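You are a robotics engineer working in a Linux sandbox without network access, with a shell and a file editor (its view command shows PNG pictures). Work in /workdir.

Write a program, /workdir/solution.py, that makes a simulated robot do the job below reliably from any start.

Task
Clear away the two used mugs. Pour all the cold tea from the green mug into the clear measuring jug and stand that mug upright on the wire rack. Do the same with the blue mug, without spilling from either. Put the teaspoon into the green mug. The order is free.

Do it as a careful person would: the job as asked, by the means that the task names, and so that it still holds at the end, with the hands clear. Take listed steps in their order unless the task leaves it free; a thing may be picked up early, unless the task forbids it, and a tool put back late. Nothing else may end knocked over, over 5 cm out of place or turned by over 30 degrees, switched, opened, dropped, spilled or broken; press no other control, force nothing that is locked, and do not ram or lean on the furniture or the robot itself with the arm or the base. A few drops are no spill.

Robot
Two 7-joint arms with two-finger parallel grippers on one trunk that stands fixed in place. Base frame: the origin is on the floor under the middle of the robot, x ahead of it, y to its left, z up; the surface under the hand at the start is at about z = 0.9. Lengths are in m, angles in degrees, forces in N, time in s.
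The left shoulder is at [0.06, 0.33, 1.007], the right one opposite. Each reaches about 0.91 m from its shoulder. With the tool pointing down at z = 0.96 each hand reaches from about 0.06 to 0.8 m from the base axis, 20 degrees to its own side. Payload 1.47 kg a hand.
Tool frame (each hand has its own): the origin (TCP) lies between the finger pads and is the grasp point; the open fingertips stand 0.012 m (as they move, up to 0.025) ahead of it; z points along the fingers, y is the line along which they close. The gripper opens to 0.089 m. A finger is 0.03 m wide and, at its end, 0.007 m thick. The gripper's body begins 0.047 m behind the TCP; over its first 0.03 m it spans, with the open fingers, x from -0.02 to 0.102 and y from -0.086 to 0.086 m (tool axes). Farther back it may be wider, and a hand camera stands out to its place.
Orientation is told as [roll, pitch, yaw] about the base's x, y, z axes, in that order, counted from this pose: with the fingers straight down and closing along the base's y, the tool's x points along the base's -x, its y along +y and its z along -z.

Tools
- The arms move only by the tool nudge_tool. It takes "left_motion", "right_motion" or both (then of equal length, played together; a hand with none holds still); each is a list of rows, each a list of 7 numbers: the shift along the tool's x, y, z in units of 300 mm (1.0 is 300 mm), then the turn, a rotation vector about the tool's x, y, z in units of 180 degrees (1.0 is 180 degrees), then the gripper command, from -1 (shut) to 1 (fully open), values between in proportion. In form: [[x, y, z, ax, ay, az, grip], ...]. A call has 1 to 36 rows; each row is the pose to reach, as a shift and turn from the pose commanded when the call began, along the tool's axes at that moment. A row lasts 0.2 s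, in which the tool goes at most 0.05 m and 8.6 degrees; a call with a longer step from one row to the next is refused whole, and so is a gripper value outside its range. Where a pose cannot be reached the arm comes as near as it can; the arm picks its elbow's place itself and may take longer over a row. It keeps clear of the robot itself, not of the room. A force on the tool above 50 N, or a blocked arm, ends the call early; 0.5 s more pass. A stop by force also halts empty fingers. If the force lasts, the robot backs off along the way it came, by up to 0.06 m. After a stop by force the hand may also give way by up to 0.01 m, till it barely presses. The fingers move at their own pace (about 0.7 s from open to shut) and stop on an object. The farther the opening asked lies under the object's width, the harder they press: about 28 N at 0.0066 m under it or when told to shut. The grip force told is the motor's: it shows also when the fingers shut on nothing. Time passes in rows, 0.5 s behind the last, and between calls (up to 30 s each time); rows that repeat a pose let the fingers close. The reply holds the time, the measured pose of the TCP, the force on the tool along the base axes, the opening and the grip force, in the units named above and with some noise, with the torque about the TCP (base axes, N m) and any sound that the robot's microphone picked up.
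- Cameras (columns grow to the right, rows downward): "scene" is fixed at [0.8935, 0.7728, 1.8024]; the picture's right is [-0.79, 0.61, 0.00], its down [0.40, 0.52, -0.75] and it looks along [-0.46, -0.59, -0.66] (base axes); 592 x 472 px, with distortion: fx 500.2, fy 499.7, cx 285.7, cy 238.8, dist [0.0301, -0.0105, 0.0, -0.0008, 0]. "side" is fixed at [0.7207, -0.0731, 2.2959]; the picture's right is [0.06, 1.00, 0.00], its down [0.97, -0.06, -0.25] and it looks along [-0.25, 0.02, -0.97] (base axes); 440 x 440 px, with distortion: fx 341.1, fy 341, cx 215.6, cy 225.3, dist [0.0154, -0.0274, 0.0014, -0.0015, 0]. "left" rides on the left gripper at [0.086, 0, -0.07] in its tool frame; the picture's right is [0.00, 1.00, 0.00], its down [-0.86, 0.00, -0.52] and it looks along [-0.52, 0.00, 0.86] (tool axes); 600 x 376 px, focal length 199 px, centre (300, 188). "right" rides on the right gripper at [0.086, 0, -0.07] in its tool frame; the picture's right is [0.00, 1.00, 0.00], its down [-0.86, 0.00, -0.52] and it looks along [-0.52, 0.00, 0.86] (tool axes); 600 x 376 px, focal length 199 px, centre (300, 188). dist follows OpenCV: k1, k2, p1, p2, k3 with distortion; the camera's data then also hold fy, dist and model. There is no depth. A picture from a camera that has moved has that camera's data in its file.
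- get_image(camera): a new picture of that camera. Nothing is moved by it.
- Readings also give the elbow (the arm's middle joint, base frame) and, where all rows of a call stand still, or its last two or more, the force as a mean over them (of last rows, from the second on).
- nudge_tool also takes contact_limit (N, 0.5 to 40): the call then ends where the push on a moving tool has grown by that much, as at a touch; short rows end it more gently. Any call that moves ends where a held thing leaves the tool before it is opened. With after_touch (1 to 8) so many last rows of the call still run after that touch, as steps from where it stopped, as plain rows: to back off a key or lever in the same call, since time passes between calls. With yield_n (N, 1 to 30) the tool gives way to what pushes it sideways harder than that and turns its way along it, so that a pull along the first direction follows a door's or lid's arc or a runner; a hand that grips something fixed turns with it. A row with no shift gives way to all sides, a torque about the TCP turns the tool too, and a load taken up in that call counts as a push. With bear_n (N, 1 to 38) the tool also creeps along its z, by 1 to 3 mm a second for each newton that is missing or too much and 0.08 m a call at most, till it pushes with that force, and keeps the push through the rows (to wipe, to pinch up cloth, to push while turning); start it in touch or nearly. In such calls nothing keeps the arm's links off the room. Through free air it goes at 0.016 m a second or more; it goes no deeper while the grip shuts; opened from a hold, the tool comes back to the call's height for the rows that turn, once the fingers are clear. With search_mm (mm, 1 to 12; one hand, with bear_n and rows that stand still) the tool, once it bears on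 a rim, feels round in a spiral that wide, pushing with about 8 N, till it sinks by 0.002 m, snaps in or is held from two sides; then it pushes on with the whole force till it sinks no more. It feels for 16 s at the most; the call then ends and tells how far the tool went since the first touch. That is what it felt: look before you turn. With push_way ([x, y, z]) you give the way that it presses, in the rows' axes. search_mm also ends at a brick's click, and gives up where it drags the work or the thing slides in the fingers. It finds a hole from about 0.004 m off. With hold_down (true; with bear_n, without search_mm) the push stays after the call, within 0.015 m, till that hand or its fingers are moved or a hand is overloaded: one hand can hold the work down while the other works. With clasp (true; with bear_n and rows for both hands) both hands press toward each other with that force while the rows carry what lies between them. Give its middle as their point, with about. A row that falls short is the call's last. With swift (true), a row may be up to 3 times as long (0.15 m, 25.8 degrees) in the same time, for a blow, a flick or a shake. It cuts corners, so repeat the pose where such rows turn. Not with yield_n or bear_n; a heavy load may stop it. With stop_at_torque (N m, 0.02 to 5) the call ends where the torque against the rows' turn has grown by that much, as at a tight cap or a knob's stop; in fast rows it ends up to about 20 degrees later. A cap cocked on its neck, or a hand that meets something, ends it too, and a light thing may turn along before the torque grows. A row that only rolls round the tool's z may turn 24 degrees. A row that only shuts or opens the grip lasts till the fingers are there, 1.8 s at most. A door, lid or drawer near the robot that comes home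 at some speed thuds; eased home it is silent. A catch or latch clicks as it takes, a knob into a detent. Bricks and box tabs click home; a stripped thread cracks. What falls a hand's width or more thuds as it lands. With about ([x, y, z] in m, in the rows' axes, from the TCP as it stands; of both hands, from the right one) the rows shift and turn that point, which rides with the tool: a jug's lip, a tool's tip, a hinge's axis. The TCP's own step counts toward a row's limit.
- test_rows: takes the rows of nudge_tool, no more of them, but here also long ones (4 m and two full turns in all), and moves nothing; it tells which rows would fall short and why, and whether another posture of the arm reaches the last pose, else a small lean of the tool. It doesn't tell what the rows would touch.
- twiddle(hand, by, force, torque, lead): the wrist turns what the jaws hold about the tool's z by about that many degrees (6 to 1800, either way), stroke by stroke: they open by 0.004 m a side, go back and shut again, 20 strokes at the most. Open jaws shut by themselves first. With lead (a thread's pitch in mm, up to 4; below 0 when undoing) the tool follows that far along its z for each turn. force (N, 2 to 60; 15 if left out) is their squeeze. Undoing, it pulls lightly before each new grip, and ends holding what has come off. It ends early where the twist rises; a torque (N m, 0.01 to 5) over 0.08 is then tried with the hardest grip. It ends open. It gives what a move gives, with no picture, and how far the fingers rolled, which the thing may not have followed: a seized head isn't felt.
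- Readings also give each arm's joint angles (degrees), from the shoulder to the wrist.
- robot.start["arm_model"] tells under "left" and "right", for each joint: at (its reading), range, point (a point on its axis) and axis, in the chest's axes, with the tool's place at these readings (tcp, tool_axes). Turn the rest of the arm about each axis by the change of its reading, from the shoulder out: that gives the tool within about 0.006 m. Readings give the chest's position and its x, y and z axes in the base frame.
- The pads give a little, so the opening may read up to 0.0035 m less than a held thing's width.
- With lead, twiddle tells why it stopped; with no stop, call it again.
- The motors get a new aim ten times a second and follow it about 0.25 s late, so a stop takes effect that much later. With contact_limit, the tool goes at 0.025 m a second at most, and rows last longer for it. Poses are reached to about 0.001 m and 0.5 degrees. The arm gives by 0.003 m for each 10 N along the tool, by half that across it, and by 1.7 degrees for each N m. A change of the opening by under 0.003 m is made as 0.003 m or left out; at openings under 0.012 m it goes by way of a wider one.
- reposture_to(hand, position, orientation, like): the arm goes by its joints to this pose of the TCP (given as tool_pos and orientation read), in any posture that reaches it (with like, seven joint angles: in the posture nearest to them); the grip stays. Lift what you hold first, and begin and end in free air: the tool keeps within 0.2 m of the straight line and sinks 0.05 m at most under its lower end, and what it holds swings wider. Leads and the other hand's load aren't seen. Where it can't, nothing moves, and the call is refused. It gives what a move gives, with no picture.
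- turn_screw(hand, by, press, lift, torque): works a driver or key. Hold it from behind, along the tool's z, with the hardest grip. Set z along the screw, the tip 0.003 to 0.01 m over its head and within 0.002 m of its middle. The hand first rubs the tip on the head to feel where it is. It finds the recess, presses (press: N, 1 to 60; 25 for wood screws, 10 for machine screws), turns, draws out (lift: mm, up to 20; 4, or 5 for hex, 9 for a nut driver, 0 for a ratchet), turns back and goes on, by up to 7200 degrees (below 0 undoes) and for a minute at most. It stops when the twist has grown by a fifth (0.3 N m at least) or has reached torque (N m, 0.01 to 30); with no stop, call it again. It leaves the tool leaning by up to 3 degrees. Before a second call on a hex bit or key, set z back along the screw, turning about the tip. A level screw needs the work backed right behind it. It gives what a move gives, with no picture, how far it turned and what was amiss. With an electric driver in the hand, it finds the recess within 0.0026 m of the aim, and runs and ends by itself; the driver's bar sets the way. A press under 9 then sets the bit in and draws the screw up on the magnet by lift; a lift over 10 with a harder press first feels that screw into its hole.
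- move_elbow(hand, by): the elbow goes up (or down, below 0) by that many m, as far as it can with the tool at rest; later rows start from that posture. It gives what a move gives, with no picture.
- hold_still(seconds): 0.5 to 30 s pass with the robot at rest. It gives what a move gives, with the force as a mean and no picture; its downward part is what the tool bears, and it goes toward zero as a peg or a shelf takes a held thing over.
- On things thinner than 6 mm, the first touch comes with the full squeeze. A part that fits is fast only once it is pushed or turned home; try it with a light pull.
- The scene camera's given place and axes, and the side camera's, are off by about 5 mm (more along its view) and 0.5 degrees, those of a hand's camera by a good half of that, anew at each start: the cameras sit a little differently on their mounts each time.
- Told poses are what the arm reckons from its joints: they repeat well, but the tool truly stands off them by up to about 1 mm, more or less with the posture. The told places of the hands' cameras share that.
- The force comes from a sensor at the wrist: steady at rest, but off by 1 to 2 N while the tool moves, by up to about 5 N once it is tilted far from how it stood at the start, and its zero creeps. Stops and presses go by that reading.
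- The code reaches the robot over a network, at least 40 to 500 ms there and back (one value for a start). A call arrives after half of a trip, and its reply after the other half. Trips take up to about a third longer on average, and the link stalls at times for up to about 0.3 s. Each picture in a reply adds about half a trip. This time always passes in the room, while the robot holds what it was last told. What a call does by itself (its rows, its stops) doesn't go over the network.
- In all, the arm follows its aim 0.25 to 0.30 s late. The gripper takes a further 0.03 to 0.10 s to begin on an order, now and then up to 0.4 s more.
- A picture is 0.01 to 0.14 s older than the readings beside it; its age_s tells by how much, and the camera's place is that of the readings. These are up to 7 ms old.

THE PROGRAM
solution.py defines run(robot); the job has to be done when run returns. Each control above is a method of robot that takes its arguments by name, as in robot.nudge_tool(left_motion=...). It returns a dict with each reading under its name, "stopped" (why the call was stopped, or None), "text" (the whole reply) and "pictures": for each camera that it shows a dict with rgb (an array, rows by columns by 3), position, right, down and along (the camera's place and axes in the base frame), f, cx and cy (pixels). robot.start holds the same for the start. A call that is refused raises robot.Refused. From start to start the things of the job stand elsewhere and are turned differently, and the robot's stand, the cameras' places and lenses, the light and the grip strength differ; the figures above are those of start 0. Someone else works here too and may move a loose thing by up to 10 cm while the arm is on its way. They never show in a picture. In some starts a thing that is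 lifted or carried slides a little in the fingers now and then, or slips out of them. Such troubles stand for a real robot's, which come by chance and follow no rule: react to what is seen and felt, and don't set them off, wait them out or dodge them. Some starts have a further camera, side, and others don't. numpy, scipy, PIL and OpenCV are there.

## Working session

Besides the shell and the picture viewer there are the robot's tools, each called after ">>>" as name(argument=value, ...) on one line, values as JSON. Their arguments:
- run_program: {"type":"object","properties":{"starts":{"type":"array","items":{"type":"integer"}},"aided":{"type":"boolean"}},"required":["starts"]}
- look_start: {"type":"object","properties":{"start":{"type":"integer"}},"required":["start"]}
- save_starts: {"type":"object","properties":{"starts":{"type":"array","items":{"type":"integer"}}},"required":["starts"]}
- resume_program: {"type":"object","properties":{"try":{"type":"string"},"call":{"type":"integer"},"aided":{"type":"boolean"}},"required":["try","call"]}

Start 0 reads:
t: 0.0
left_tool_pos: [0.2871, 0.1412, 1.3112]
left_orientation: [-0.2, -0.1, 0.0]
left_wrist_force: [0.0, 0.0, 0.0]
left_torque: [0.0, 0.0, 0.0]
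left_grip_width: 0.0888
left_grasp_force: 0.1
left_joint angles: [46.4, -14.8, -4.5, 71.1, -1.3, 123.5, -138.7]
left_elbow: [0.046, 0.3501, 1.304]
right_tool_pos: [0.3533, -0.1691, 1.2561]
right_orientation: [0.0, 0.0, 0.0]
right_wrist_force: [0.0, 0.0, 0.0]
right_torque: [0.0, 0.0, 0.0]
right_grip_width: 0.0888
right_grasp_force: 0.2
right_joint angles: [71.9, -19.6, -29.4, 83.8, -10.3, 113.0, -140.0]
right_elbow: [0.067, -0.39, 1.298]
chest position: [0.0001, -0.0001, 1.0071]
chest axes: [[1.0, -0.0002, 0.0], [0.0002, 1.0, 0.0], [0.0, 0.0, 1.0]]
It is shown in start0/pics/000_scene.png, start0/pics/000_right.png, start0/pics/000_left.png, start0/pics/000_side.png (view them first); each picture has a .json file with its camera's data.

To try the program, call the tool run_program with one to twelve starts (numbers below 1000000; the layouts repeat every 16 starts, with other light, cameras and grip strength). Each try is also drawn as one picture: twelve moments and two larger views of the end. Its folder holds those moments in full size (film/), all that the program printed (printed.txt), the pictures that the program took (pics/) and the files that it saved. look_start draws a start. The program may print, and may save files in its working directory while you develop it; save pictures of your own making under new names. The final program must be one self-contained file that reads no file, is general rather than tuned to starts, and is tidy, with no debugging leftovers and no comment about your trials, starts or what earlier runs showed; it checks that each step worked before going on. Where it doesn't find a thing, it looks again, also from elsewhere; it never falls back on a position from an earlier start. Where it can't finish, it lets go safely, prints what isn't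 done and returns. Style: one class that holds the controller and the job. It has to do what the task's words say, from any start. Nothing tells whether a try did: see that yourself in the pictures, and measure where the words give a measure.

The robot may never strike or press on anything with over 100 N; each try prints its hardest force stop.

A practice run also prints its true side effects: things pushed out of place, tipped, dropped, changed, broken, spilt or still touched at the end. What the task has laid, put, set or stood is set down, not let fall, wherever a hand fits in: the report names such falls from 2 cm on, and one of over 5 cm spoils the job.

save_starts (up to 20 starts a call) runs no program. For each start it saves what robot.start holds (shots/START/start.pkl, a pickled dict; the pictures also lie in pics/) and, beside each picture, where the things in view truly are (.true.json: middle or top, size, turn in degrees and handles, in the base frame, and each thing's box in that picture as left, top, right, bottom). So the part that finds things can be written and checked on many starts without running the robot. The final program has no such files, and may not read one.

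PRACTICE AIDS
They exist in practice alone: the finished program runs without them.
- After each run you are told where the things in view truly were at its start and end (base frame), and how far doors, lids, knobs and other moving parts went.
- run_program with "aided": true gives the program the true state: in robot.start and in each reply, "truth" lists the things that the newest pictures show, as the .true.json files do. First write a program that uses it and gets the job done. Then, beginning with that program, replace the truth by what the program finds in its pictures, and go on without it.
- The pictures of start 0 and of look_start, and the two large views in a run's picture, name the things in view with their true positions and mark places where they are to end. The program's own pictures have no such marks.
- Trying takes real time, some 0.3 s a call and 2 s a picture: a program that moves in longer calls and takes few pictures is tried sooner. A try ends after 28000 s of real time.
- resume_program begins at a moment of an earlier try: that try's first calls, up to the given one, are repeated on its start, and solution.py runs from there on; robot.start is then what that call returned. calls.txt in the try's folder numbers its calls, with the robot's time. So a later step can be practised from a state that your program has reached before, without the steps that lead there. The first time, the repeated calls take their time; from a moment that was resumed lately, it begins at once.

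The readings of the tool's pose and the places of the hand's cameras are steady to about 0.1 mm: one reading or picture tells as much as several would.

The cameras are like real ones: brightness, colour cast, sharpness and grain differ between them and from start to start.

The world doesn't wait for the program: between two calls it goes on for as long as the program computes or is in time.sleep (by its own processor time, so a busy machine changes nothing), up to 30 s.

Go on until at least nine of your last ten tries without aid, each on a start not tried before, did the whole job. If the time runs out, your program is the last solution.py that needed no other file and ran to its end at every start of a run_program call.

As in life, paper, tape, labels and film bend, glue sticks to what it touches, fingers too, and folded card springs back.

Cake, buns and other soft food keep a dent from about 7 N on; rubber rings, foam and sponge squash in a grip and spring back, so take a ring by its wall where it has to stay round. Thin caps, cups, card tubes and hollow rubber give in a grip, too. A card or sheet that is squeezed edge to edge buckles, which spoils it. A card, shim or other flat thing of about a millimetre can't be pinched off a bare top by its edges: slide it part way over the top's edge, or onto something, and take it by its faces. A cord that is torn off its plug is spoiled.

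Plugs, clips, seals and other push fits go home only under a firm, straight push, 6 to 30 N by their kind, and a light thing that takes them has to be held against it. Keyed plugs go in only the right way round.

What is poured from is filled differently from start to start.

```bash
cd /workdir; ls -laR . | head -50; cat start0/pics/*.json; nproc; free -g; python3 -V; pip list 2>/dev/null
```

```text
.:
total 16
drwxr-xr-x  4 agent agent 4096 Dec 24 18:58 .
drwxr-xr-x 22 root  root  4096 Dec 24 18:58 ..
drwxr-xr-x  2 agent agent 4096 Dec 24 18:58 pics
drwxr-xr-x  3 agent agent 4096 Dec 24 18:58 start0

./pics:
total 8
drwxr-xr-x 2 agent agent 4096 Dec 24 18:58 .
drwxr-xr-x 4 agent agent 4096 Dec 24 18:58 ..

./start0:
total 12
drwxr-xr-x 3 agent agent 4096 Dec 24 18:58 .
drwxr-xr-x 4 agent agent 4096 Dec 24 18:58 ..
drwxr-xr-x 2 agent agent 4096 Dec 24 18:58 pics

./start0/pics:
total 1660
drwxr-xr-x 2 agent agent   4096 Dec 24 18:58 .
drwxr-xr-x 3 agent agent   4096 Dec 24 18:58 ..
-rw-r--r-- 1 agent agent    197 Jan  1  1970 000_left.json
-rw-r--r-- 1 agent agent 413715 Jan  1  1970 000_left.png
-rw-r--r-- 1 agent agent    193 Jan  1  1970 000_right.json
-rw-r--r-- 1 agent agent 464871 Jan  1  1970 000_right.png
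-rw-r--r-- 1 agent agent    272 Jan  1  1970 000_scene.json
-rw-r--r-- 1 agent agent 441099 Jan  1  1970 000_scene.png
-rw-r--r-- 1 agent agent    277 Jan  1  1970 000_side.json
-rw-r--r-- 1 agent agent 344123 Jan  1  1970 000_side.png
{"position": [0.2006, 0.1422, 1.3805], "right": [-0.0004, 1.0, -0.0027], "down": [0.8563, 0.0018, 0.5165], "along": [0.5165, -0.0021, -0.8563], "f": 198.8, "cx": 300.0, "cy": 188.0, "age_s": 0.111}{"position": [0.2668, -0.1695, 1.3251], "right": [0.0, 1.0, 0.0008], "down": [0.8568, -0.0005, 0.5157], "along": [0.5157, 0.0006, -0.8568], "f": 198.8, "cx": 300.0, "cy": 188.0, "age_s": 0.135}{"position": [0.8935, 0.7728, 1.8024], "right": [-0.7905, 0.6124, 0.0], "down": [0.4043, 0.5219, -0.7511], "along": [-0.46, -0.5938, -0.6602], "f": 500.2, "cx": 285.7, "cy": 238.8, "fy": 499.7, "dist": [0.0301, -0.0105, 0.0, -0.0008, 0], "model": "radial", "age_s": 0.123}{"position": [0.7207, -0.0731, 2.2959], "right": [0.0621, 0.9981, 0.0], "down": [0.9663, -0.0601, -0.2504], "along": [-0.2499, 0.0156, -0.9681], "f": 341.1, "cx": 215.6, "cy": 225.3, "fy": 341.0, "dist": [0.0154, -0.0274, 0.0014, -0.0015, 0], "model": "radial", "age_s": 0.113}2
               total        used        free      shared  buff/cache   available
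Mem:               3           0           3           0           0           3
Swap:              0           0           0
Python 3.13.15
```

View /workdir/start0/pics/000_scene.png

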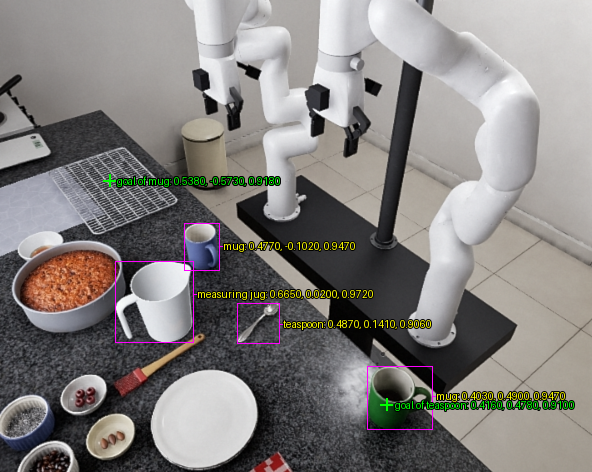

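View /workdir/start0/pics/000_side.png

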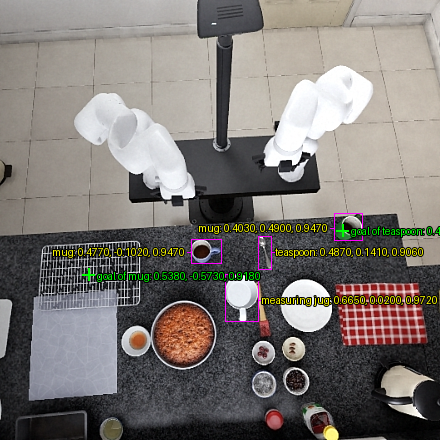

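View /workdir/start0/pics/000_left.png

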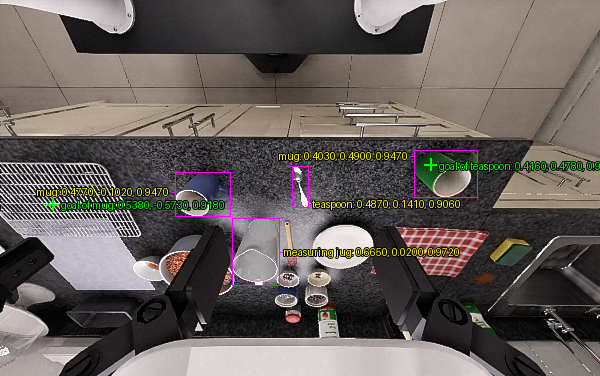

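View /workdir/start0/pics/000_right.png

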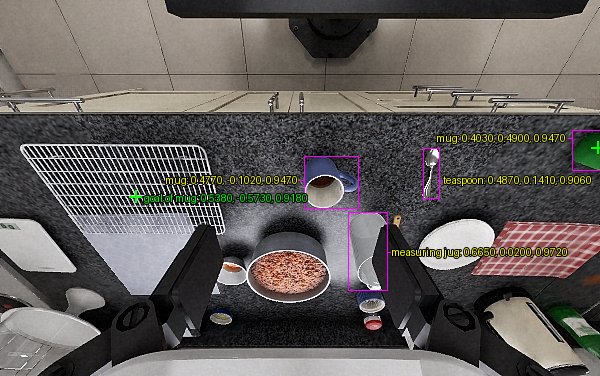

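>>> save_starts(starts=[0,1,2,3,4,5,6,7,8,9,10,11,12,13,14,15])

```text
shots/0: start.pkl, pics/000_scene.true.json, pics/000_right.true.json, pics/000_left.true.json, pics/000_side.true.json
shots/1: start.pkl, pics/000_scene.true.json, pics/000_right.true.json, pics/000_left.true.json, pics/000_side.true.json
shots/2: start.pkl, pics/000_scene.true.json, pics/000_right.true.json, pics/000_left.true.json, pics/000_side.true.json
shots/3: start.pkl, pics/000_scene.true.json, pics/000_right.true.json, pics/000_left.true.json, pics/000_side.true.json
shots/4: start.pkl, pics/000_scene.true.json, pics/000_right.true.json, pics/000_left.true.json, pics/000_side.true.json
shots/5: start.pkl, pics/000_scene.true.json, pics/000_right.true.json, pics/000_left.true.json, pics/000_side.true.json
shots/6: start.pkl, pics/000_scene.true.json, pics/000_right.true.json, pics/000_left.true.json, pics/000_side.true.json
shots/7: start.pkl, pics/000_scene.true.json, pics/000_right.true.json, pics/000_left.true.json, pics/000_side.true.json
shots/8: start.pkl, pics/000_scene.true.json, pics/000_right.true.json, pics/000_left.true.json, pics/000_side.true.json
shots/9: start.pkl, pics/000_scene.true.json, pics/000_right.true.json, pics/000_left.true.json, pics/000_side.true.json
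shots/10: start.pkl, pics/000_scene.true.json, pics/000_right.true.json, pics/000_left.true.json, pics/000_side.true.json
shots/11: start.pkl, pics/000_scene.true.json, pics/000_right.true.json, pics/000_left.true.json, pics/000_side.true.json
shots/12: start.pkl, pics/000_scene.true.json, pics/000_right.true.json, pics/000_left.true.json, pics/000_side.true.json
shots/13: start.pkl, pics/000_scene.true.json, pics/000_right.true.json, pics/000_left.true.json, pics/000_side.true.json
shots/14: start.pkl, pics/000_scene.true.json, pics/000_right.true.json, pics/000_left.true.json, pics/000_side.true.json
shots/15: start.pkl, pics/000_scene.true.json, pics/000_right.true.json, pics/000_left.true.json, pics/000_side.true.json
```

```bash
cd /workdir; ls -R shots/0; cat shots/0/pics/000_scene.true.json; echo; cat shots/0/pics/000_side.true.json; echo; python3 -c "
import pickle
s=pickle.load(open('shots/0/start.pkl','rb'))
for k,v in s.items():
    if k=='pictures':
        for c,p in v.items(): print(c,{a:(b if a!='rgb' else b.shape) for a,b in p.items()})
    else: print(k,repr(v))
"; python3 -c "import cv2,scipy,numpy,PIL;print(cv2.__version__,scipy.__version__,numpy.__version__,PIL.__version__)"; python3 -c "import matplotlib"
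```

```text
shots/0:
pics
start.pkl

shots/0/pics:
000_left.json
000_left.png
000_left.true.json
000_right.json
000_right.png
000_right.true.json
000_scene.json
000_scene.png
000_scene.true.json
000_side.json
000_side.png
000_side.true.json
{"time_s": 0.0, "things": [{"name": "mug", "centre": [0.403, 0.49, 0.947], "size": [0.116, 0.078, 0.095], "yaw": 137.0, "tilt": 0, "foot_top_z": [0.9, 0.995], "handles": [[0.364, 0.526, 0.955]], "box": [367, 366, 432, 429]}, {"name": "measuring jug", "centre": [0.665, 0.02, 0.972], "size": [0.173, 0.12, 0.145], "yaw": 0.0, "tilt": 0, "foot_top_z": [0.9, 1.045], "handles": [[0.745, 0.02, 0.98]], "box": [115, 261, 193, 342]}, {"name": "rack", "top": [0.538, -0.573, 0.918], "size": [0.38, 0.24], "yaw": 90.0}, {"name": "mug", "centre": [0.477, -0.102, 0.947], "size": [0.116, 0.078, 0.095], "yaw": 90.0, "tilt": 0, "foot_top_z": [0.9, 0.995], "handles": [[0.477, -0.049, 0.955]], "box": [184, 223, 219, 270]}, {"name": "teaspoon", "centre": [0.487, 0.141, 0.906], "size": [0.138, 0.028, 0.013], "yaw": -167.0, "tilt": 1, "foot_top_z": [0.898, 0.914], "handles": [[0.511, 0.146, 0.906]], "box": [237, 303, 279, 343]}]}
{"time_s": 0.0, "things": [{"name": "mug", "centre": [0.403, 0.49, 0.947], "size": [0.116, 0.078, 0.095], "yaw": 137.0, "tilt": 0, "foot_top_z": [0.9, 0.995], "handles": [[0.364, 0.526, 0.955]], "box": [334, 213, 362, 240]}, {"name": "measuring jug", "centre": [0.665, 0.02, 0.972], "size": [0.173, 0.12, 0.145], "yaw": 0.0, "tilt": 0, "foot_top_z": [0.9, 1.045], "handles": [[0.745, 0.02, 0.98]], "box": [225, 274, 258, 321]}, {"name": "rack", "top": [0.538, -0.573, 0.918], "size": [0.38, 0.24], "yaw": 90.0}, {"name": "mug", "centre": [0.477, -0.102, 0.947], "size": [0.116, 0.078, 0.095], "yaw": 90.0, "tilt": 0, "foot_top_z": [0.9, 0.995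], "handles": [[0.477, -0.049, 0.955]], "box": [191, 239, 221, 263]}, {"name": "teaspoon", "centre": [0.487, 0.141, 0.906], "size": [0.138, 0.028, 0.013], "yaw": -167.0, "tilt": 1, "foot_top_z": [0.898, 0.914], "handles": [[0.511, 0.146, 0.906]], "box": [258, 236, 271, 269]}]}
stopped None
text 't: 0.0\nleft_tool_pos: [0.2871, 0.1412, 1.3112]\nleft_orientation: [-0.2, -0.1, 0.0]\nleft_wrist_force: [0.0, 0.0, 0.0]\nleft_torque: [0.0, 0.0, 0.0]\nleft_grip_width: 0.0888\nleft_grasp_force: 0.1\nleft_joint angles: [46.4, -14.8, -4.5, 71.1, -1.3, 123.5, -138.7]\nleft_elbow: [0.046, 0.3501, 1.304]\nright_tool_pos: [0.3533, -0.1691, 1.2561]\nright_orientation: [0.0, 0.0, 0.0]\nright_wrist_force: [0.0, 0.0, 0.0]\nright_torque: [0.0, 0.0, 0.0]\nright_grip_width: 0.0888\nright_grasp_force: 0.2\nright_joint angles: [71.9, -19.6, -29.4, 83.8, -10.3, 113.0, -140.0]\nright_elbow: [0.067, -0.39, 1.298]\nchest position: [0.0001, -0.0001, 1.0071]\nchest axes: [[1.0, -0.0002, 0.0], [0.0002, 1.0, 0.0], [0.0, 0.0, 1.0]]'
t 0.0
left_tool_pos [0.2871, 0.1412, 1.3112]
left_orientation [-0.2, -0.1, 0.0]
left_wrist_force [0.0, 0.0, 0.0]
left_torque [0.0, 0.0, 0.0]
left_grip_width 0.0888
left_grasp_force 0.1
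left_joint angles [46.4, -14.8, -4.5, 71.1, -1.3, 123.5, -138.7]
left_elbow [0.046, 0.3501, 1.304]
right_tool_pos [0.3533, -0.1691, 1.2561]
right_orientation [0.0, 0.0, 0.0]
right_wrist_force [0.0, 0.0, 0.0]
right_torque [0.0, 0.0, 0.0]
right_grip_width 0.0888
right_grasp_force 0.2
right_joint angles [71.9, -19.6, -29.4, 83.8, -10.3, 113.0, -140.0]
right_elbow [0.067, -0.39, 1.298]
chest position [0.0001, -0.0001, 1.0071]
chest axes [[1.0, -0.0002, 0.0], [0.0002, 1.0, 0.0], [0.0, 0.0, 1.0]]
scene {'position': array([0.8935, 0.7728, 1.8024]), 'right': array([-0.7905,  0.6124,  0.    ]), 'down': array([ 0.4043,  0.5219, -0.7511]), 'along': array([-0.46  , -0.5938, -0.6602]), 'f': 500.2, 'cx': 285.7, 'cy': 238.8, 'fy': 499.7, 'dist': array([ 0.0301, -0.0105,  0.    , -0.0008,  0.    ]), 'model': 'radial', 'age_s': 0.123, 'rgb': (472, 592, 3)}
right {'position': array([ 0.2668, -0.1695,  1.3251]), 'right': array([0.e+00, 1.e+00, 8.e-04]), 'down': array([ 8.568e-01, -5.000e-04,  5.157e-01]), 'along': array([ 5.157e-01,  6.000e-04, -8.568e-01]), 'f': 198.8, 'cx': 300.0, 'cy': 188.0, 'age_s': 0.135, 'rgb': (376, 600, 3)}
left {'position': array([0.2006, 0.1422, 1.3805]), 'right': array([-4.0e-04,  1.0e+00, -2.7e-03]), 'down': array([0.8563, 0.0018, 0.5165]), 'along': array([ 0.5165, -0.0021, -0.8563]), 'f': 198.8, 'cx': 300.0, 'cy': 188.0, 'age_s': 0.111, 'rgb': (376, 600, 3)}
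side {'position': array([ 0.7207, -0.0731,  2.2959]), 'right': array([0.0621, 0.9981, 0.    ]), 'down': array([ 0.9663, -0.0601, -0.2504]), 'along': array([-0.2499,  0.0156, -0.9681]), 'f': 341.1, 'cx': 215.6, 'cy': 225.3, 'fy': 341.0, 'dist': array([ 0.0154, -0.0274,  0.0014, -0.0015,  0.    ]), 'model': 'radial', 'age_s': 0.113, 'rgb': (440, 440, 3)}
arm_model {'left': {'at': [46.36, -14.79, -4.51, 71.11, -1.27, 123.46, -138.71], 'range': [[-175.0, 175.0], [-116.0, 118.0], [-175.0, 175.0], [-3.0, 181.0], [-175.0, 175.0], [-95.0, 178.0], [-175.0, 175.0]], 'point': [[0.06, 0.33, 0.0], [0.06, 0.33, 0.0], [0.0084, 0.3841, 0.2833], [0.0463, 0.3504, 0.2967], [0.2297, 0.1921, 0.5509], [0.2297, 0.1921, 0.5509], [0.2869, 0.1416, 0.4541]], 'axis': [[0.0, 0.0, -1.0], [0.7237, 0.6901, 0.0], [0.1762, -0.1848, -0.9669], [0.669, 0.743, -0.0201], [-0.6261, 0.5488, -0.5539], [0.6599, 0.7513, -0.0016], [-0.0012, 0.0032, 1.0]], 'slides': [False, False, False, False, False, False, False], 'tcp': [0.2871, 0.1412, 0.3043], 'tool_axes': [[-1.0, 0.0001, -0.0012], [0.0001, 1.0, -0.0032], [0.0012, -0.0032, -1.0]]}, 'right': {'at': [71.91, -19.58, -29.36, 83.82, -10.28, 113.03, -140.04], 'range': [[-175.0, 175.0], [-116.0, 118.0], [-175.0, 175.0], [-3.0, 181.0], [-175.0, 175.0], [-95.0, 178.0], [-175.0, 175.0]], 'point': [[0.06, -0.33, 0.0], [0.06, -0.33, 0.0], [0.0295, -0.4233, 0.2761], [0.0674, -0.3904, 0.2914], [0.295, -0.2179, 0.4958], [0.295, -0.2179, 0.4958], [0.3533, -0.1691, 0.3988]], 'axis': [[0.0, 0.0, 1.0], [-0.9506, 0.3105, 0.0], [-0.1041, -0.3186, 0.9422], [-0.6851, 0.7097, 0.1643], [0.7056, 0.5904, 0.3918], [-0.6418, 0.7669, 0.0002], [0.0004, 0.0005, -1.0]], 'slides': [False, False, False, False, False, False, False], 'tcp': [0.3534, -0.169, 0.249], 'tool_axes': [[-1.0, 0.0006, -0.0004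], [0.0006, 1.0, 0.0005], [0.0004, 0.0005, -1.0]]}}
4.12.0 1.16.1 2.3.5 12.3.0Traceback (most recent call last):
  File "<string>", line 1, in <module>
    import matplotlib
ModuleNotFoundError: No module named 'matplotlib'
```

```bash
cd /workdir; mkdir -p dev; cat > dev/summ.py <<'E'
import pickle,json,glob,numpy as np,sys
from PIL import Image
S=[int(a) for a in sys.argv[1:]] or range(16)
for i in S:
    s=pickle.load(open(f'shots/{i}/start.pkl','rb'))
    th={}
    for f in glob.glob(f'shots/{i}/pics/*.true.json'):
        for t in json.load(open(f))['things']:
            th[(t['name'],tuple(t.get('centre',t.get('top'))))]=t
    print(i,list(s['pictures']),s['left_tool_pos'],s['right_tool_pos'],s['chest position'], s['pictures']['scene']['position'], s['pictures']['scene']['rgb'].shape,s['pictures']['left']['f'])
    for k,t in sorted(th.items()): print('    ',{a:b for a,b in t.items() if a!='box'})
E
python3 dev/summ.py
python3 - <<'E'
from PIL import Image
import pickle
for cam in ['scene','right','left']:
  for part in range(2):
    W,H=(600,480) if cam=='scene' else (600,376)
    im=Image.new('RGB',(W*3,H*3))
    for j in range(8):
        i=part*8+j
        s=pickle.load(open(f'shots/{i}/start.pkl','rb'))
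        p=Image.fromarray(s['pictures'][cam]['rgb']); p.thumbnail((W,H))
        im.paste(p,((j%3)*W,(j//3)*H))
    im.save(f'dev/m_{cam}{part}.png')
E
```

```text
0 ['scene', 'right', 'left', 'side'] [0.2871, 0.1412, 1.3112] [0.3533, -0.1691, 1.2561] [0.0001, -0.0001, 1.0071] [0.8935 0.7728 1.8024] (472, 592, 3) 198.8
     {'name': 'measuring jug', 'centre': [0.665, 0.02, 0.972], 'size': [0.173, 0.12, 0.145], 'yaw': 0.0, 'tilt': 0, 'foot_top_z': [0.9, 1.045], 'handles': [[0.745, 0.02, 0.98]]}
     {'name': 'mug', 'centre': [0.403, 0.49, 0.947], 'size': [0.116, 0.078, 0.095], 'yaw': 137.0, 'tilt': 0, 'foot_top_z': [0.9, 0.995], 'handles': [[0.364, 0.526, 0.955]]}
     {'name': 'mug', 'centre': [0.477, -0.102, 0.947], 'size': [0.116, 0.078, 0.095], 'yaw': 90.0, 'tilt': 0, 'foot_top_z': [0.9, 0.995], 'handles': [[0.477, -0.049, 0.955]]}
     {'name': 'rack', 'top': [0.538, -0.573, 0.918], 'size': [0.38, 0.24], 'yaw': 90.0}
     {'name': 'teaspoon', 'centre': [0.487, 0.141, 0.906], 'size': [0.138, 0.028, 0.013], 'yaw': -167.0, 'tilt': 1, 'foot_top_z': [0.898, 0.914], 'handles': [[0.511, 0.146, 0.906]]}
1 ['scene', 'right', 'left', 'side'] [0.2893, 0.1378, 1.3183] [0.3022, -0.1065, 1.2558] [-0.0, -0.0001, 1.007] [0.8704 0.3572 1.9433] (472, 592, 3) 198.8
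     {'name': 'measuring jug', 'centre': [0.665, 0.07, 0.972], 'size': [0.173, 0.12, 0.145], 'yaw': 0.0, 'tilt': 0, 'foot_top_z': [0.9, 1.045], 'handles': [[0.745, 0.07, 0.98]]}
     {'name': 'mug', 'centre': [0.396, -0.066, 0.947], 'size': [0.116, 0.078, 0.095], 'yaw': 168.0, 'tilt': 0, 'foot_top_z': [0.9, 0.995], 'handles': [[0.344, -0.055, 0.955]]}
     {'name': 'mug', 'centre': [0.465, 0.337, 0.947], 'size': [0.116, 0.078, 0.095], 'yaw': -19.0, 'tilt': 0, 'foot_top_z': [0.9, 0.995], 'handles': [[0.516, 0.32, 0.955]]}
     {'name': 'rack', 'top': [0.5, -0.35, 0.918], 'size': [0.38, 0.24], 'yaw': -90.0}
     {'name': 'teaspoon', 'centre': [0.521, 0.078, 0.906], 'size': [0.138, 0.028, 0.013], 'yaw': 73.0, 'tilt': 1, 'foot_top_z': [0.898, 0.914], 'handles': [[0.514, 0.054, 0.906]]}
2 ['scene', 'right', 'left', 'side'] [0.3385, 0.1971, 1.256] [0.3134, -0.0673, 1.2565] [0.0001, 0.0, 1.0069] [0.8106 0.7439 1.6386] (472, 592, 3) 198.8
     {'name': 'measuring jug', 'centre': [0.615, 0.07, 0.972], 'size': [0.173, 0.12, 0.145], 'yaw': 0.0, 'tilt': 0, 'foot_top_z': [0.9, 1.045], 'handles': [[0.695, 0.07, 0.98]]}
     {'name': 'mug', 'centre': [0.356, 0.403, 0.947], 'size': [0.116, 0.078, 0.095], 'yaw': -179.0, 'tilt': 0, 'foot_top_z': [0.9, 0.995], 'handles': [[0.303, 0.402, 0.955]]}
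     {'name': 'mug', 'centre': [0.455, -0.044, 0.947], 'size': [0.116, 0.078, 0.095], 'yaw': 76.0, 'tilt': 0, 'foot_top_z': [0.9, 0.995], 'handles': [[0.469, 0.008, 0.955]]}
     {'name': 'rack', 'top': [0.45, -0.35, 0.918], 'size': [0.38, 0.24], 'yaw': -90.0}
     {'name': 'teaspoon', 'centre': [0.393, 0.13, 0.906], 'size': [0.138, 0.028, 0.013], 'yaw': -142.0, 'tilt': 1, 'foot_top_z': [0.898, 0.914], 'handles': [[0.413, 0.145, 0.906]]}
3 ['scene', 'right', 'left', 'side'] [0.3456, 0.1851, 1.2556] [0.3094, -0.0825, 1.2563] [-0.0001, -0.0001, 1.007] [0.5736 0.7539 1.8082] (472, 592, 3) 198.8
     {'name': 'measuring jug', 'centre': [0.665, 0.07, 0.972], 'size': [0.173, 0.12, 0.145], 'yaw': 0.0, 'tilt': 0, 'foot_top_z': [0.9, 1.045], 'handles': [[0.745, 0.07, 0.98]]}
     {'name': 'mug', 'centre': [0.402, 0.42, 0.947], 'size': [0.116, 0.078, 0.095], 'yaw': -94.0, 'tilt': 0, 'foot_top_z': [0.9, 0.995], 'handles': [[0.398, 0.367, 0.955]]}
     {'name': 'mug', 'centre': [0.444, -0.01, 0.947], 'size': [0.116, 0.078, 0.095], 'yaw': 82.0, 'tilt': 0, 'foot_top_z': [0.9, 0.995], 'handles': [[0.451, 0.043, 0.955]]}
     {'name': 'rack', 'top': [0.479, -0.345, 0.918], 'size': [0.38, 0.24], 'yaw': 86.0}
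     {'name': 'teaspoon', 'centre': [0.373, 0.171, 0.906], 'size': [0.138, 0.028, 0.013], 'yaw': -95.0, 'tilt': 1, 'foot_top_z': [0.898, 0.914], 'handles': [[0.375, 0.197, 0.906]]}
4 ['scene', 'right', 'left', 'side'] [0.3021, 0.1062, 1.2558] [0.3358, -0.2006, 1.2778] [0.0, 0.0, 1.007] [0.7584 0.5049 1.8345] (472, 592, 3) 198.8
     {'name': 'cooling rack', 'centre': [0.43, -0.429, 0.909], 'size': [0.4, 0.26, 0.018], 'yaw': -83.0, 'tilt': 0, 'foot_top_z': [0.9, 0.918]}
     {'name': 'measuring jug', 'centre': [0.615, -0.03, 0.972], 'size': [0.173, 0.12, 0.145], 'yaw': 0.0, 'tilt': 0, 'foot_top_z': [0.9, 1.045], 'handles': [[0.695, -0.03, 0.98]]}
     {'name': 'mug', 'centre': [0.361, -0.067, 0.947], 'size': [0.116, 0.078, 0.095], 'yaw': 62.0, 'tilt': 0, 'foot_top_z': [0.9, 0.995], 'handles': [[0.386, -0.02, 0.955]]}
     {'name': 'mug', 'centre': [0.435, 0.266, 0.947], 'size': [0.116, 0.078, 0.095], 'yaw': 123.0, 'tilt': 0, 'foot_top_z': [0.9, 0.995], 'handles': [[0.406, 0.311, 0.955]]}
     {'name': 'rack', 'top': [0.43, -0.429, 0.918], 'size': [0.38, 0.24], 'yaw': -83.0}
     {'name': 'teaspoon', 'centre': [0.419, 0.106, 0.906], 'size': [0.138, 0.028, 0.013], 'yaw': 158.0, 'tilt': 1, 'foot_top_z': [0.898, 0.914], 'handles': [[0.442, 0.097, 0.906]]}
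5 ['scene', 'right', 'left', 'side'] [0.3524, 0.1711, 1.2552] [0.3082, -0.0886, 1.2559] [-0.0001, -0.0001, 1.0071] [ 0.8073 -0.9765  1.8132] (472, 592, 3) 198.8
     {'name': 'measuring jug', 'centre': [0.665, 0.07, 0.972], 'size': [0.173, 0.12, 0.145], 'yaw': 0.0, 'tilt': 0, 'foot_top_z': [0.9, 1.045], 'handles': [[0.745, 0.07, 0.98]]}
     {'name': 'mug', 'centre': [0.393, 0.42, 0.947], 'size': [0.116, 0.078, 0.095], 'yaw': 174.0, 'tilt': 0, 'foot_top_z': [0.9, 0.995], 'handles': [[0.34, 0.426, 0.955]]}
     {'name': 'mug', 'centre': [0.476, -0.117, 0.947], 'size': [0.116, 0.078, 0.095], 'yaw': -21.0, 'tilt': 0, 'foot_top_z': [0.9, 0.995], 'handles': [[0.526, -0.136, 0.955]]}
     {'name': 'rack', 'top': [0.488, -0.523, 0.918], 'size': [0.38, 0.24], 'yaw': 72.0}
     {'name': 'teaspoon', 'centre': [0.552, 0.225, 0.906], 'size': [0.138, 0.028, 0.013], 'yaw': 89.0, 'tilt': 1, 'foot_top_z': [0.898, 0.914], 'handles': [[0.552, 0.199, 0.906]]}
6 ['scene', 'right', 'left', 'side'] [0.3048, 0.0974, 1.2997] [0.3503, -0.1738, 1.2568] [0.0, 0.0001, 1.0071] [0.7801 1.1421 1.9199] (472, 592, 3) 198.8
     {'name': 'measuring jug', 'centre': [0.615, 0.02, 0.972], 'size': [0.173, 0.12, 0.145], 'yaw': 0.0, 'tilt': 0, 'foot_top_z': [0.9, 1.045], 'handles': [[0.695, 0.02, 0.98]]}
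     {'name': 'mug', 'centre': [0.403, 0.468, 0.947], 'size': [0.116, 0.078, 0.095], 'yaw': 28.0, 'tilt': 0, 'foot_top_z': [0.9, 0.995], 'handles': [[0.45, 0.493, 0.955]]}
     {'name': 'mug', 'centre': [0.414, -0.12, 0.947], 'size': [0.116, 0.078, 0.095], 'yaw': -86.0, 'tilt': 0, 'foot_top_z': [0.9, 0.995], 'handles': [[0.418, -0.173, 0.955]]}
     {'name': 'rack', 'top': [0.449, -0.604, 0.918], 'size': [0.38, 0.24], 'yaw': 67.0}
     {'name': 'teaspoon', 'centre': [0.361, -0.002, 0.906], 'size': [0.138, 0.028, 0.013], 'yaw': -157.0, 'tilt': 1, 'foot_top_z': [0.898, 0.914], 'handles': [[0.384, 0.008, 0.906]]}
7 ['scene', 'right', 'left', 'side'] [0.3628, 0.147, 1.2561] [0.3304, -0.2108, 1.2562] [0.0001, 0.0, 1.007] [0.979  0.5169 1.6378] (472, 592, 3) 198.8
     {'name': 'cooling rack', 'centre': [0.512, -0.422, 0.909], 'size': [0.4, 0.26, 0.018], 'yaw': 92.0, 'tilt': 0, 'foot_top_z': [0.9, 0.918]}
     {'name': 'measuring jug', 'centre': [0.715, 0.02, 0.972], 'size': [0.173, 0.12, 0.145], 'yaw': 0.0, 'tilt': 0, 'foot_top_z': [0.9, 1.045], 'handles': [[0.795, 0.02, 0.98]]}
     {'name': 'mug', 'centre': [0.486, 0.206, 0.947], 'size': [0.116, 0.078, 0.095], 'yaw': 38.0, 'tilt': 0, 'foot_top_z': [0.9, 0.995], 'handles': [[0.528, 0.239, 0.955]]}
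     {'name': 'mug', 'centre': [0.513, -0.126, 0.947], 'size': [0.116, 0.078, 0.095], 'yaw': -179.0, 'tilt': 0, 'foot_top_z': [0.9, 0.995], 'handles': [[0.46, -0.128, 0.955]]}
     {'name': 'rack', 'top': [0.512, -0.422, 0.918], 'size': [0.38, 0.24], 'yaw': 92.0}
     {'name': 'teaspoon', 'centre': [0.467, 0.051, 0.906], 'size': [0.138, 0.028, 0.013], 'yaw': 147.0, 'tilt': 1, 'foot_top_z': [0.898, 0.914], 'handles': [[0.488, 0.037, 0.906]]}
8 ['scene', 'right', 'left', 'side'] [0.3034, 0.1017, 1.2562] [0.3534, -0.1691, 1.2559] [0.0001, 0.0002, 1.0069] [ 0.9061 -0.8589  1.6807] (472, 592, 3) 198.8
     {'name': 'cooling rack', 'centre': [0.451, -0.435, 0.909], 'size': [0.4, 0.26, 0.018], 'yaw': 87.0, 'tilt': 0, 'foot_top_z': [0.9, 0.918]}
     {'name': 'measuring jug', 'centre': [0.615, 0.02, 0.972], 'size': [0.173, 0.12, 0.145], 'yaw': 0.0, 'tilt': 0, 'foot_top_z': [0.9, 1.045], 'handles': [[0.695, 0.02, 0.98]]}
     {'name': 'mug', 'centre': [0.375, 0.392, 0.947], 'size': [0.116, 0.078, 0.095], 'yaw': -14.0, 'tilt': 0, 'foot_top_z': [0.9, 0.995], 'handles': [[0.427, 0.379, 0.955]]}
     {'name': 'mug', 'centre': [0.467, -0.143, 0.947], 'size': [0.116, 0.078, 0.095], 'yaw': 36.0, 'tilt': 0, 'foot_top_z': [0.9, 0.995], 'handles': [[0.51, -0.111, 0.955]]}
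     {'name': 'rack', 'top': [0.451, -0.435, 0.918], 'size': [0.38, 0.24], 'yaw': 87.0}
     {'name': 'teaspoon', 'centre': [0.392, 0.035, 0.906], 'size': [0.138, 0.028, 0.013], 'yaw': -13.0, 'tilt': 1, 'foot_top_z': [0.898, 0.914], 'handles': [[0.367, 0.041, 0.906]]}
9 ['scene', 'right', 'left', 'side'] [0.3602, 0.1536, 1.2558] [0.3031, -0.1038, 1.2559] [0.0002, 0.0, 1.0069] [ 0.8536 -0.9049  2.2721] (472, 592, 3) 198.8
     {'name': 'measuring jug', 'centre': [0.615, 0.02, 0.972], 'size': [0.173, 0.12, 0.145], 'yaw': 0.0, 'tilt': 0, 'foot_top_z': [0.9, 1.045], 'handles': [[0.695, 0.02, 0.98]]}
     {'name': 'mug', 'centre': [0.384, 0.348, 0.947], 'size': [0.116, 0.078, 0.095], 'yaw': 147.0, 'tilt': 0, 'foot_top_z': [0.9, 0.995], 'handles': [[0.339, 0.377, 0.955]]}
     {'name': 'mug', 'centre': [0.453, -0.063, 0.947], 'size': [0.116, 0.078, 0.095], 'yaw': 76.0, 'tilt': 0, 'foot_top_z': [0.9, 0.995], 'handles': [[0.467, -0.011, 0.955]]}
     {'name': 'rack', 'top': [0.426, -0.505, 0.918], 'size': [0.38, 0.24], 'yaw': 97.0}
     {'name': 'teaspoon', 'centre': [0.335, 0.183, 0.906], 'size': [0.138, 0.028, 0.013], 'yaw': -99.0, 'tilt': 1, 'foot_top_z': [0.898, 0.914], 'handles': [[0.339, 0.209, 0.906]]}
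10 ['scene', 'right', 'left', 'side'] [0.3144, 0.0611, 1.256] [0.2842, -0.1493, 1.2777] [0.0003, -0.0001, 1.0068] [0.8365 0.7627 1.735 ] (472, 592, 3) 198.8
     {'name': 'measuring jug', 'centre': [0.504, -0.074, 0.972], 'size': [0.173, 0.12, 0.145], 'yaw': 140.0, 'tilt': 0, 'foot_top_z': [0.9, 1.045], 'handles': [[0.442, -0.022, 0.98]]}
     {'name': 'mug', 'centre': [0.468, 0.424, 0.947], 'size': [0.116, 0.078, 0.095], 'yaw': 23.0, 'tilt': 0, 'foot_top_z': [0.9, 0.995], 'handles': [[0.518, 0.445, 0.955]]}
     {'name': 'mug', 'centre': [0.531, -0.282, 0.947], 'size': [0.116, 0.078, 0.095], 'yaw': 65.0, 'tilt': 0, 'foot_top_z': [0.9, 0.995], 'handles': [[0.554, -0.233, 0.955]]}
     {'name': 'rack', 'top': [0.519, -0.631, 0.918], 'size': [0.38, 0.24], 'yaw': 93.0}
     {'name': 'teaspoon', 'centre': [0.438, 0.224, 0.906], 'size': [0.138, 0.028, 0.013], 'yaw': 30.0, 'tilt': 1, 'foot_top_z': [0.898, 0.914], 'handles': [[0.416, 0.212, 0.906]]}
11 ['scene', 'right', 'left', 'side'] [0.31, 0.0785, 1.2563] [0.296, -0.256, 1.256] [0.0001, -0.0001, 1.007] [ 0.6012 -0.8668  1.9912] (472, 592, 3) 198.8
     {'name': 'measuring jug', 'centre': [0.665, 0.02, 0.972], 'size': [0.173, 0.12, 0.145], 'yaw': 0.0, 'tilt': 0, 'foot_top_z': [0.9, 1.045], 'handles': [[0.745, 0.02, 0.98]]}
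     {'name': 'mug', 'centre': [0.4, 0.15, 0.947], 'size': [0.116, 0.078, 0.095], 'yaw': 9.0, 'tilt': 0, 'foot_top_z': [0.9, 0.995], 'handles': [[0.453, 0.158, 0.955]]}
     {'name': 'mug', 'centre': [0.469, -0.179, 0.947], 'size': [0.116, 0.078, 0.095], 'yaw': 103.0, 'tilt': 0, 'foot_top_z': [0.9, 0.995], 'handles': [[0.457, -0.126, 0.955]]}
     {'name': 'rack', 'top': [0.546, -0.569, 0.918], 'size': [0.38, 0.24], 'yaw': 85.0}
     {'name': 'teaspoon', 'centre': [0.457, 0.003, 0.906], 'size': [0.138, 0.028, 0.013], 'yaw': 49.0, 'tilt': 1, 'foot_top_z': [0.898, 0.914], 'handles': [[0.441, -0.016, 0.906]]}
12 ['scene', 'right', 'left', 'side'] [0.2707, 0.1714, 1.3115] [0.3118, -0.0734, 1.2561] [0.0002, -0.0001, 1.0071] [ 0.8097 -0.7961  1.8152] (472, 592, 3) 198.8
     {'name': 'measuring jug', 'centre': [0.665, 0.02, 0.972], 'size': [0.173, 0.12, 0.145], 'yaw': 0.0, 'tilt': 0, 'foot_top_z': [0.9, 1.045], 'handles': [[0.745, 0.02, 0.98]]}
     {'name': 'mug', 'centre': [0.423, 0.437, 0.947], 'size': [0.116, 0.078, 0.095], 'yaw': 3.0, 'tilt': 0, 'foot_top_z': [0.9, 0.995], 'handles': [[0.477, 0.439, 0.955]]}
     {'name': 'mug', 'centre': [0.493, -0.073, 0.947], 'size': [0.116, 0.078, 0.095], 'yaw': 77.0, 'tilt': 0, 'foot_top_z': [0.9, 0.995], 'handles': [[0.505, -0.02, 0.955]]}
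     {'name': 'rack', 'top': [0.476, -0.412, 0.918], 'size': [0.38, 0.24], 'yaw': 90.0}
     {'name': 'teaspoon', 'centre': [0.495, 0.142, 0.906], 'size': [0.138, 0.028, 0.013], 'yaw': 49.0, 'tilt': 1, 'foot_top_z': [0.898, 0.914], 'handles': [[0.479, 0.123, 0.906]]}
13 ['scene', 'right', 'left', 'side'] [0.3046, 0.0992, 1.2561] [0.351, -0.1733, 1.2554] [0.0, -0.0001, 1.0071] [0.5095 0.6139 1.8304] (472, 592, 3) 198.8
     {'name': 'cooling rack', 'centre': [0.45, -0.4, 0.909], 'size': [0.4, 0.26, 0.018], 'yaw': -90.0, 'tilt': 0, 'foot_top_z': [0.9, 0.918]}
     {'name': 'measuring jug', 'centre': [0.615, 0.02, 0.972], 'size': [0.173, 0.12, 0.145], 'yaw': 0.0, 'tilt': 0, 'foot_top_z': [0.9, 1.045], 'handles': [[0.695, 0.02, 0.98]]}
     {'name': 'mug', 'centre': [0.413, 0.301, 0.947], 'size': [0.116, 0.078, 0.095], 'yaw': 76.0, 'tilt': 0, 'foot_top_z': [0.9, 0.995], 'handles': [[0.426, 0.353, 0.955]]}
     {'name': 'mug', 'centre': [0.414, -0.084, 0.947], 'size': [0.116, 0.078, 0.095], 'yaw': 11.0, 'tilt': 0, 'foot_top_z': [0.9, 0.995], 'handles': [[0.466, -0.074, 0.955]]}
     {'name': 'rack', 'top': [0.45, -0.4, 0.918], 'size': [0.38, 0.24], 'yaw': -90.0}
     {'name': 'teaspoon', 'centre': [0.381, 0.065, 0.906], 'size': [0.138, 0.028, 0.013], 'yaw': 54.0, 'tilt': 1, 'foot_top_z': [0.898, 0.914], 'handles': [[0.366, 0.045, 0.906]]}
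14 ['scene', 'right', 'left', 'side'] [0.307, 0.0913, 1.2561] [0.3422, -0.1901, 1.2559] [-0.0002, -0.0001, 1.0071] [ 1.1021 -0.0734  1.8814] (472, 592, 3) 198.8
     {'name': 'measuring jug', 'centre': [0.665, 0.02, 0.972], 'size': [0.173, 0.12, 0.145], 'yaw': 0.0, 'tilt': 0, 'foot_top_z': [0.9, 1.045], 'handles': [[0.745, 0.02, 0.98]]}
     {'name': 'mug', 'centre': [0.448, 0.179, 0.947], 'size': [0.116, 0.078, 0.095], 'yaw': 162.0, 'tilt': 0, 'foot_top_z': [0.9, 0.995], 'handles': [[0.397, 0.195, 0.955]]}
     {'name': 'mug', 'centre': [0.476, -0.117, 0.947], 'size': [0.116, 0.078, 0.095], 'yaw': 101.0, 'tilt': 0, 'foot_top_z': [0.9, 0.995], 'handles': [[0.465, -0.064, 0.955]]}
     {'name': 'rack', 'top': [0.451, -0.49, 0.918], 'size': [0.38, 0.24], 'yaw': -88.0}
     {'name': 'teaspoon', 'centre': [0.427, 0.04, 0.906], 'size': [0.138, 0.028, 0.013], 'yaw': -139.0, 'tilt': 1, 'foot_top_z': [0.898, 0.914], 'handles': [[0.446, 0.056, 0.906]]}
15 ['scene', 'right', 'left', 'side'] [0.2869, 0.1425, 1.2563] [0.2888, -0.1384, 1.2845] [-0.0, -0.0002, 1.007] [0.9201 0.5735 1.8707] (472, 592, 3) 198.8
     {'name': 'measuring jug', 'centre': [0.665, 0.02, 0.972], 'size': [0.173, 0.12, 0.145], 'yaw': 0.0, 'tilt': 0, 'foot_top_z': [0.9, 1.045], 'handles': [[0.745, 0.02, 0.98]]}
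     {'name': 'mug', 'centre': [0.417, 0.409, 0.947], 'size': [0.116, 0.078, 0.095], 'yaw': -155.0, 'tilt': 0, 'foot_top_z': [0.9, 0.995], 'handles': [[0.369, 0.386, 0.955]]}
     {'name': 'mug', 'centre': [0.441, -0.104, 0.947], 'size': [0.116, 0.078, 0.095], 'yaw': 59.0, 'tilt': 0, 'foot_top_z': [0.9, 0.995], 'handles': [[0.469, -0.058, 0.955]]}
     {'name': 'rack', 'top': [0.452, -0.583, 0.918], 'size': [0.38, 0.24], 'yaw': -90.0}
     {'name': 'teaspoon', 'centre': [0.415, 0.131, 0.906], 'size': [0.138, 0.028, 0.013], 'yaw': -163.0, 'tilt': 1, 'foot_top_z': [0.898, 0.914], 'handles': [[0.439, 0.138, 0.906]]}
```

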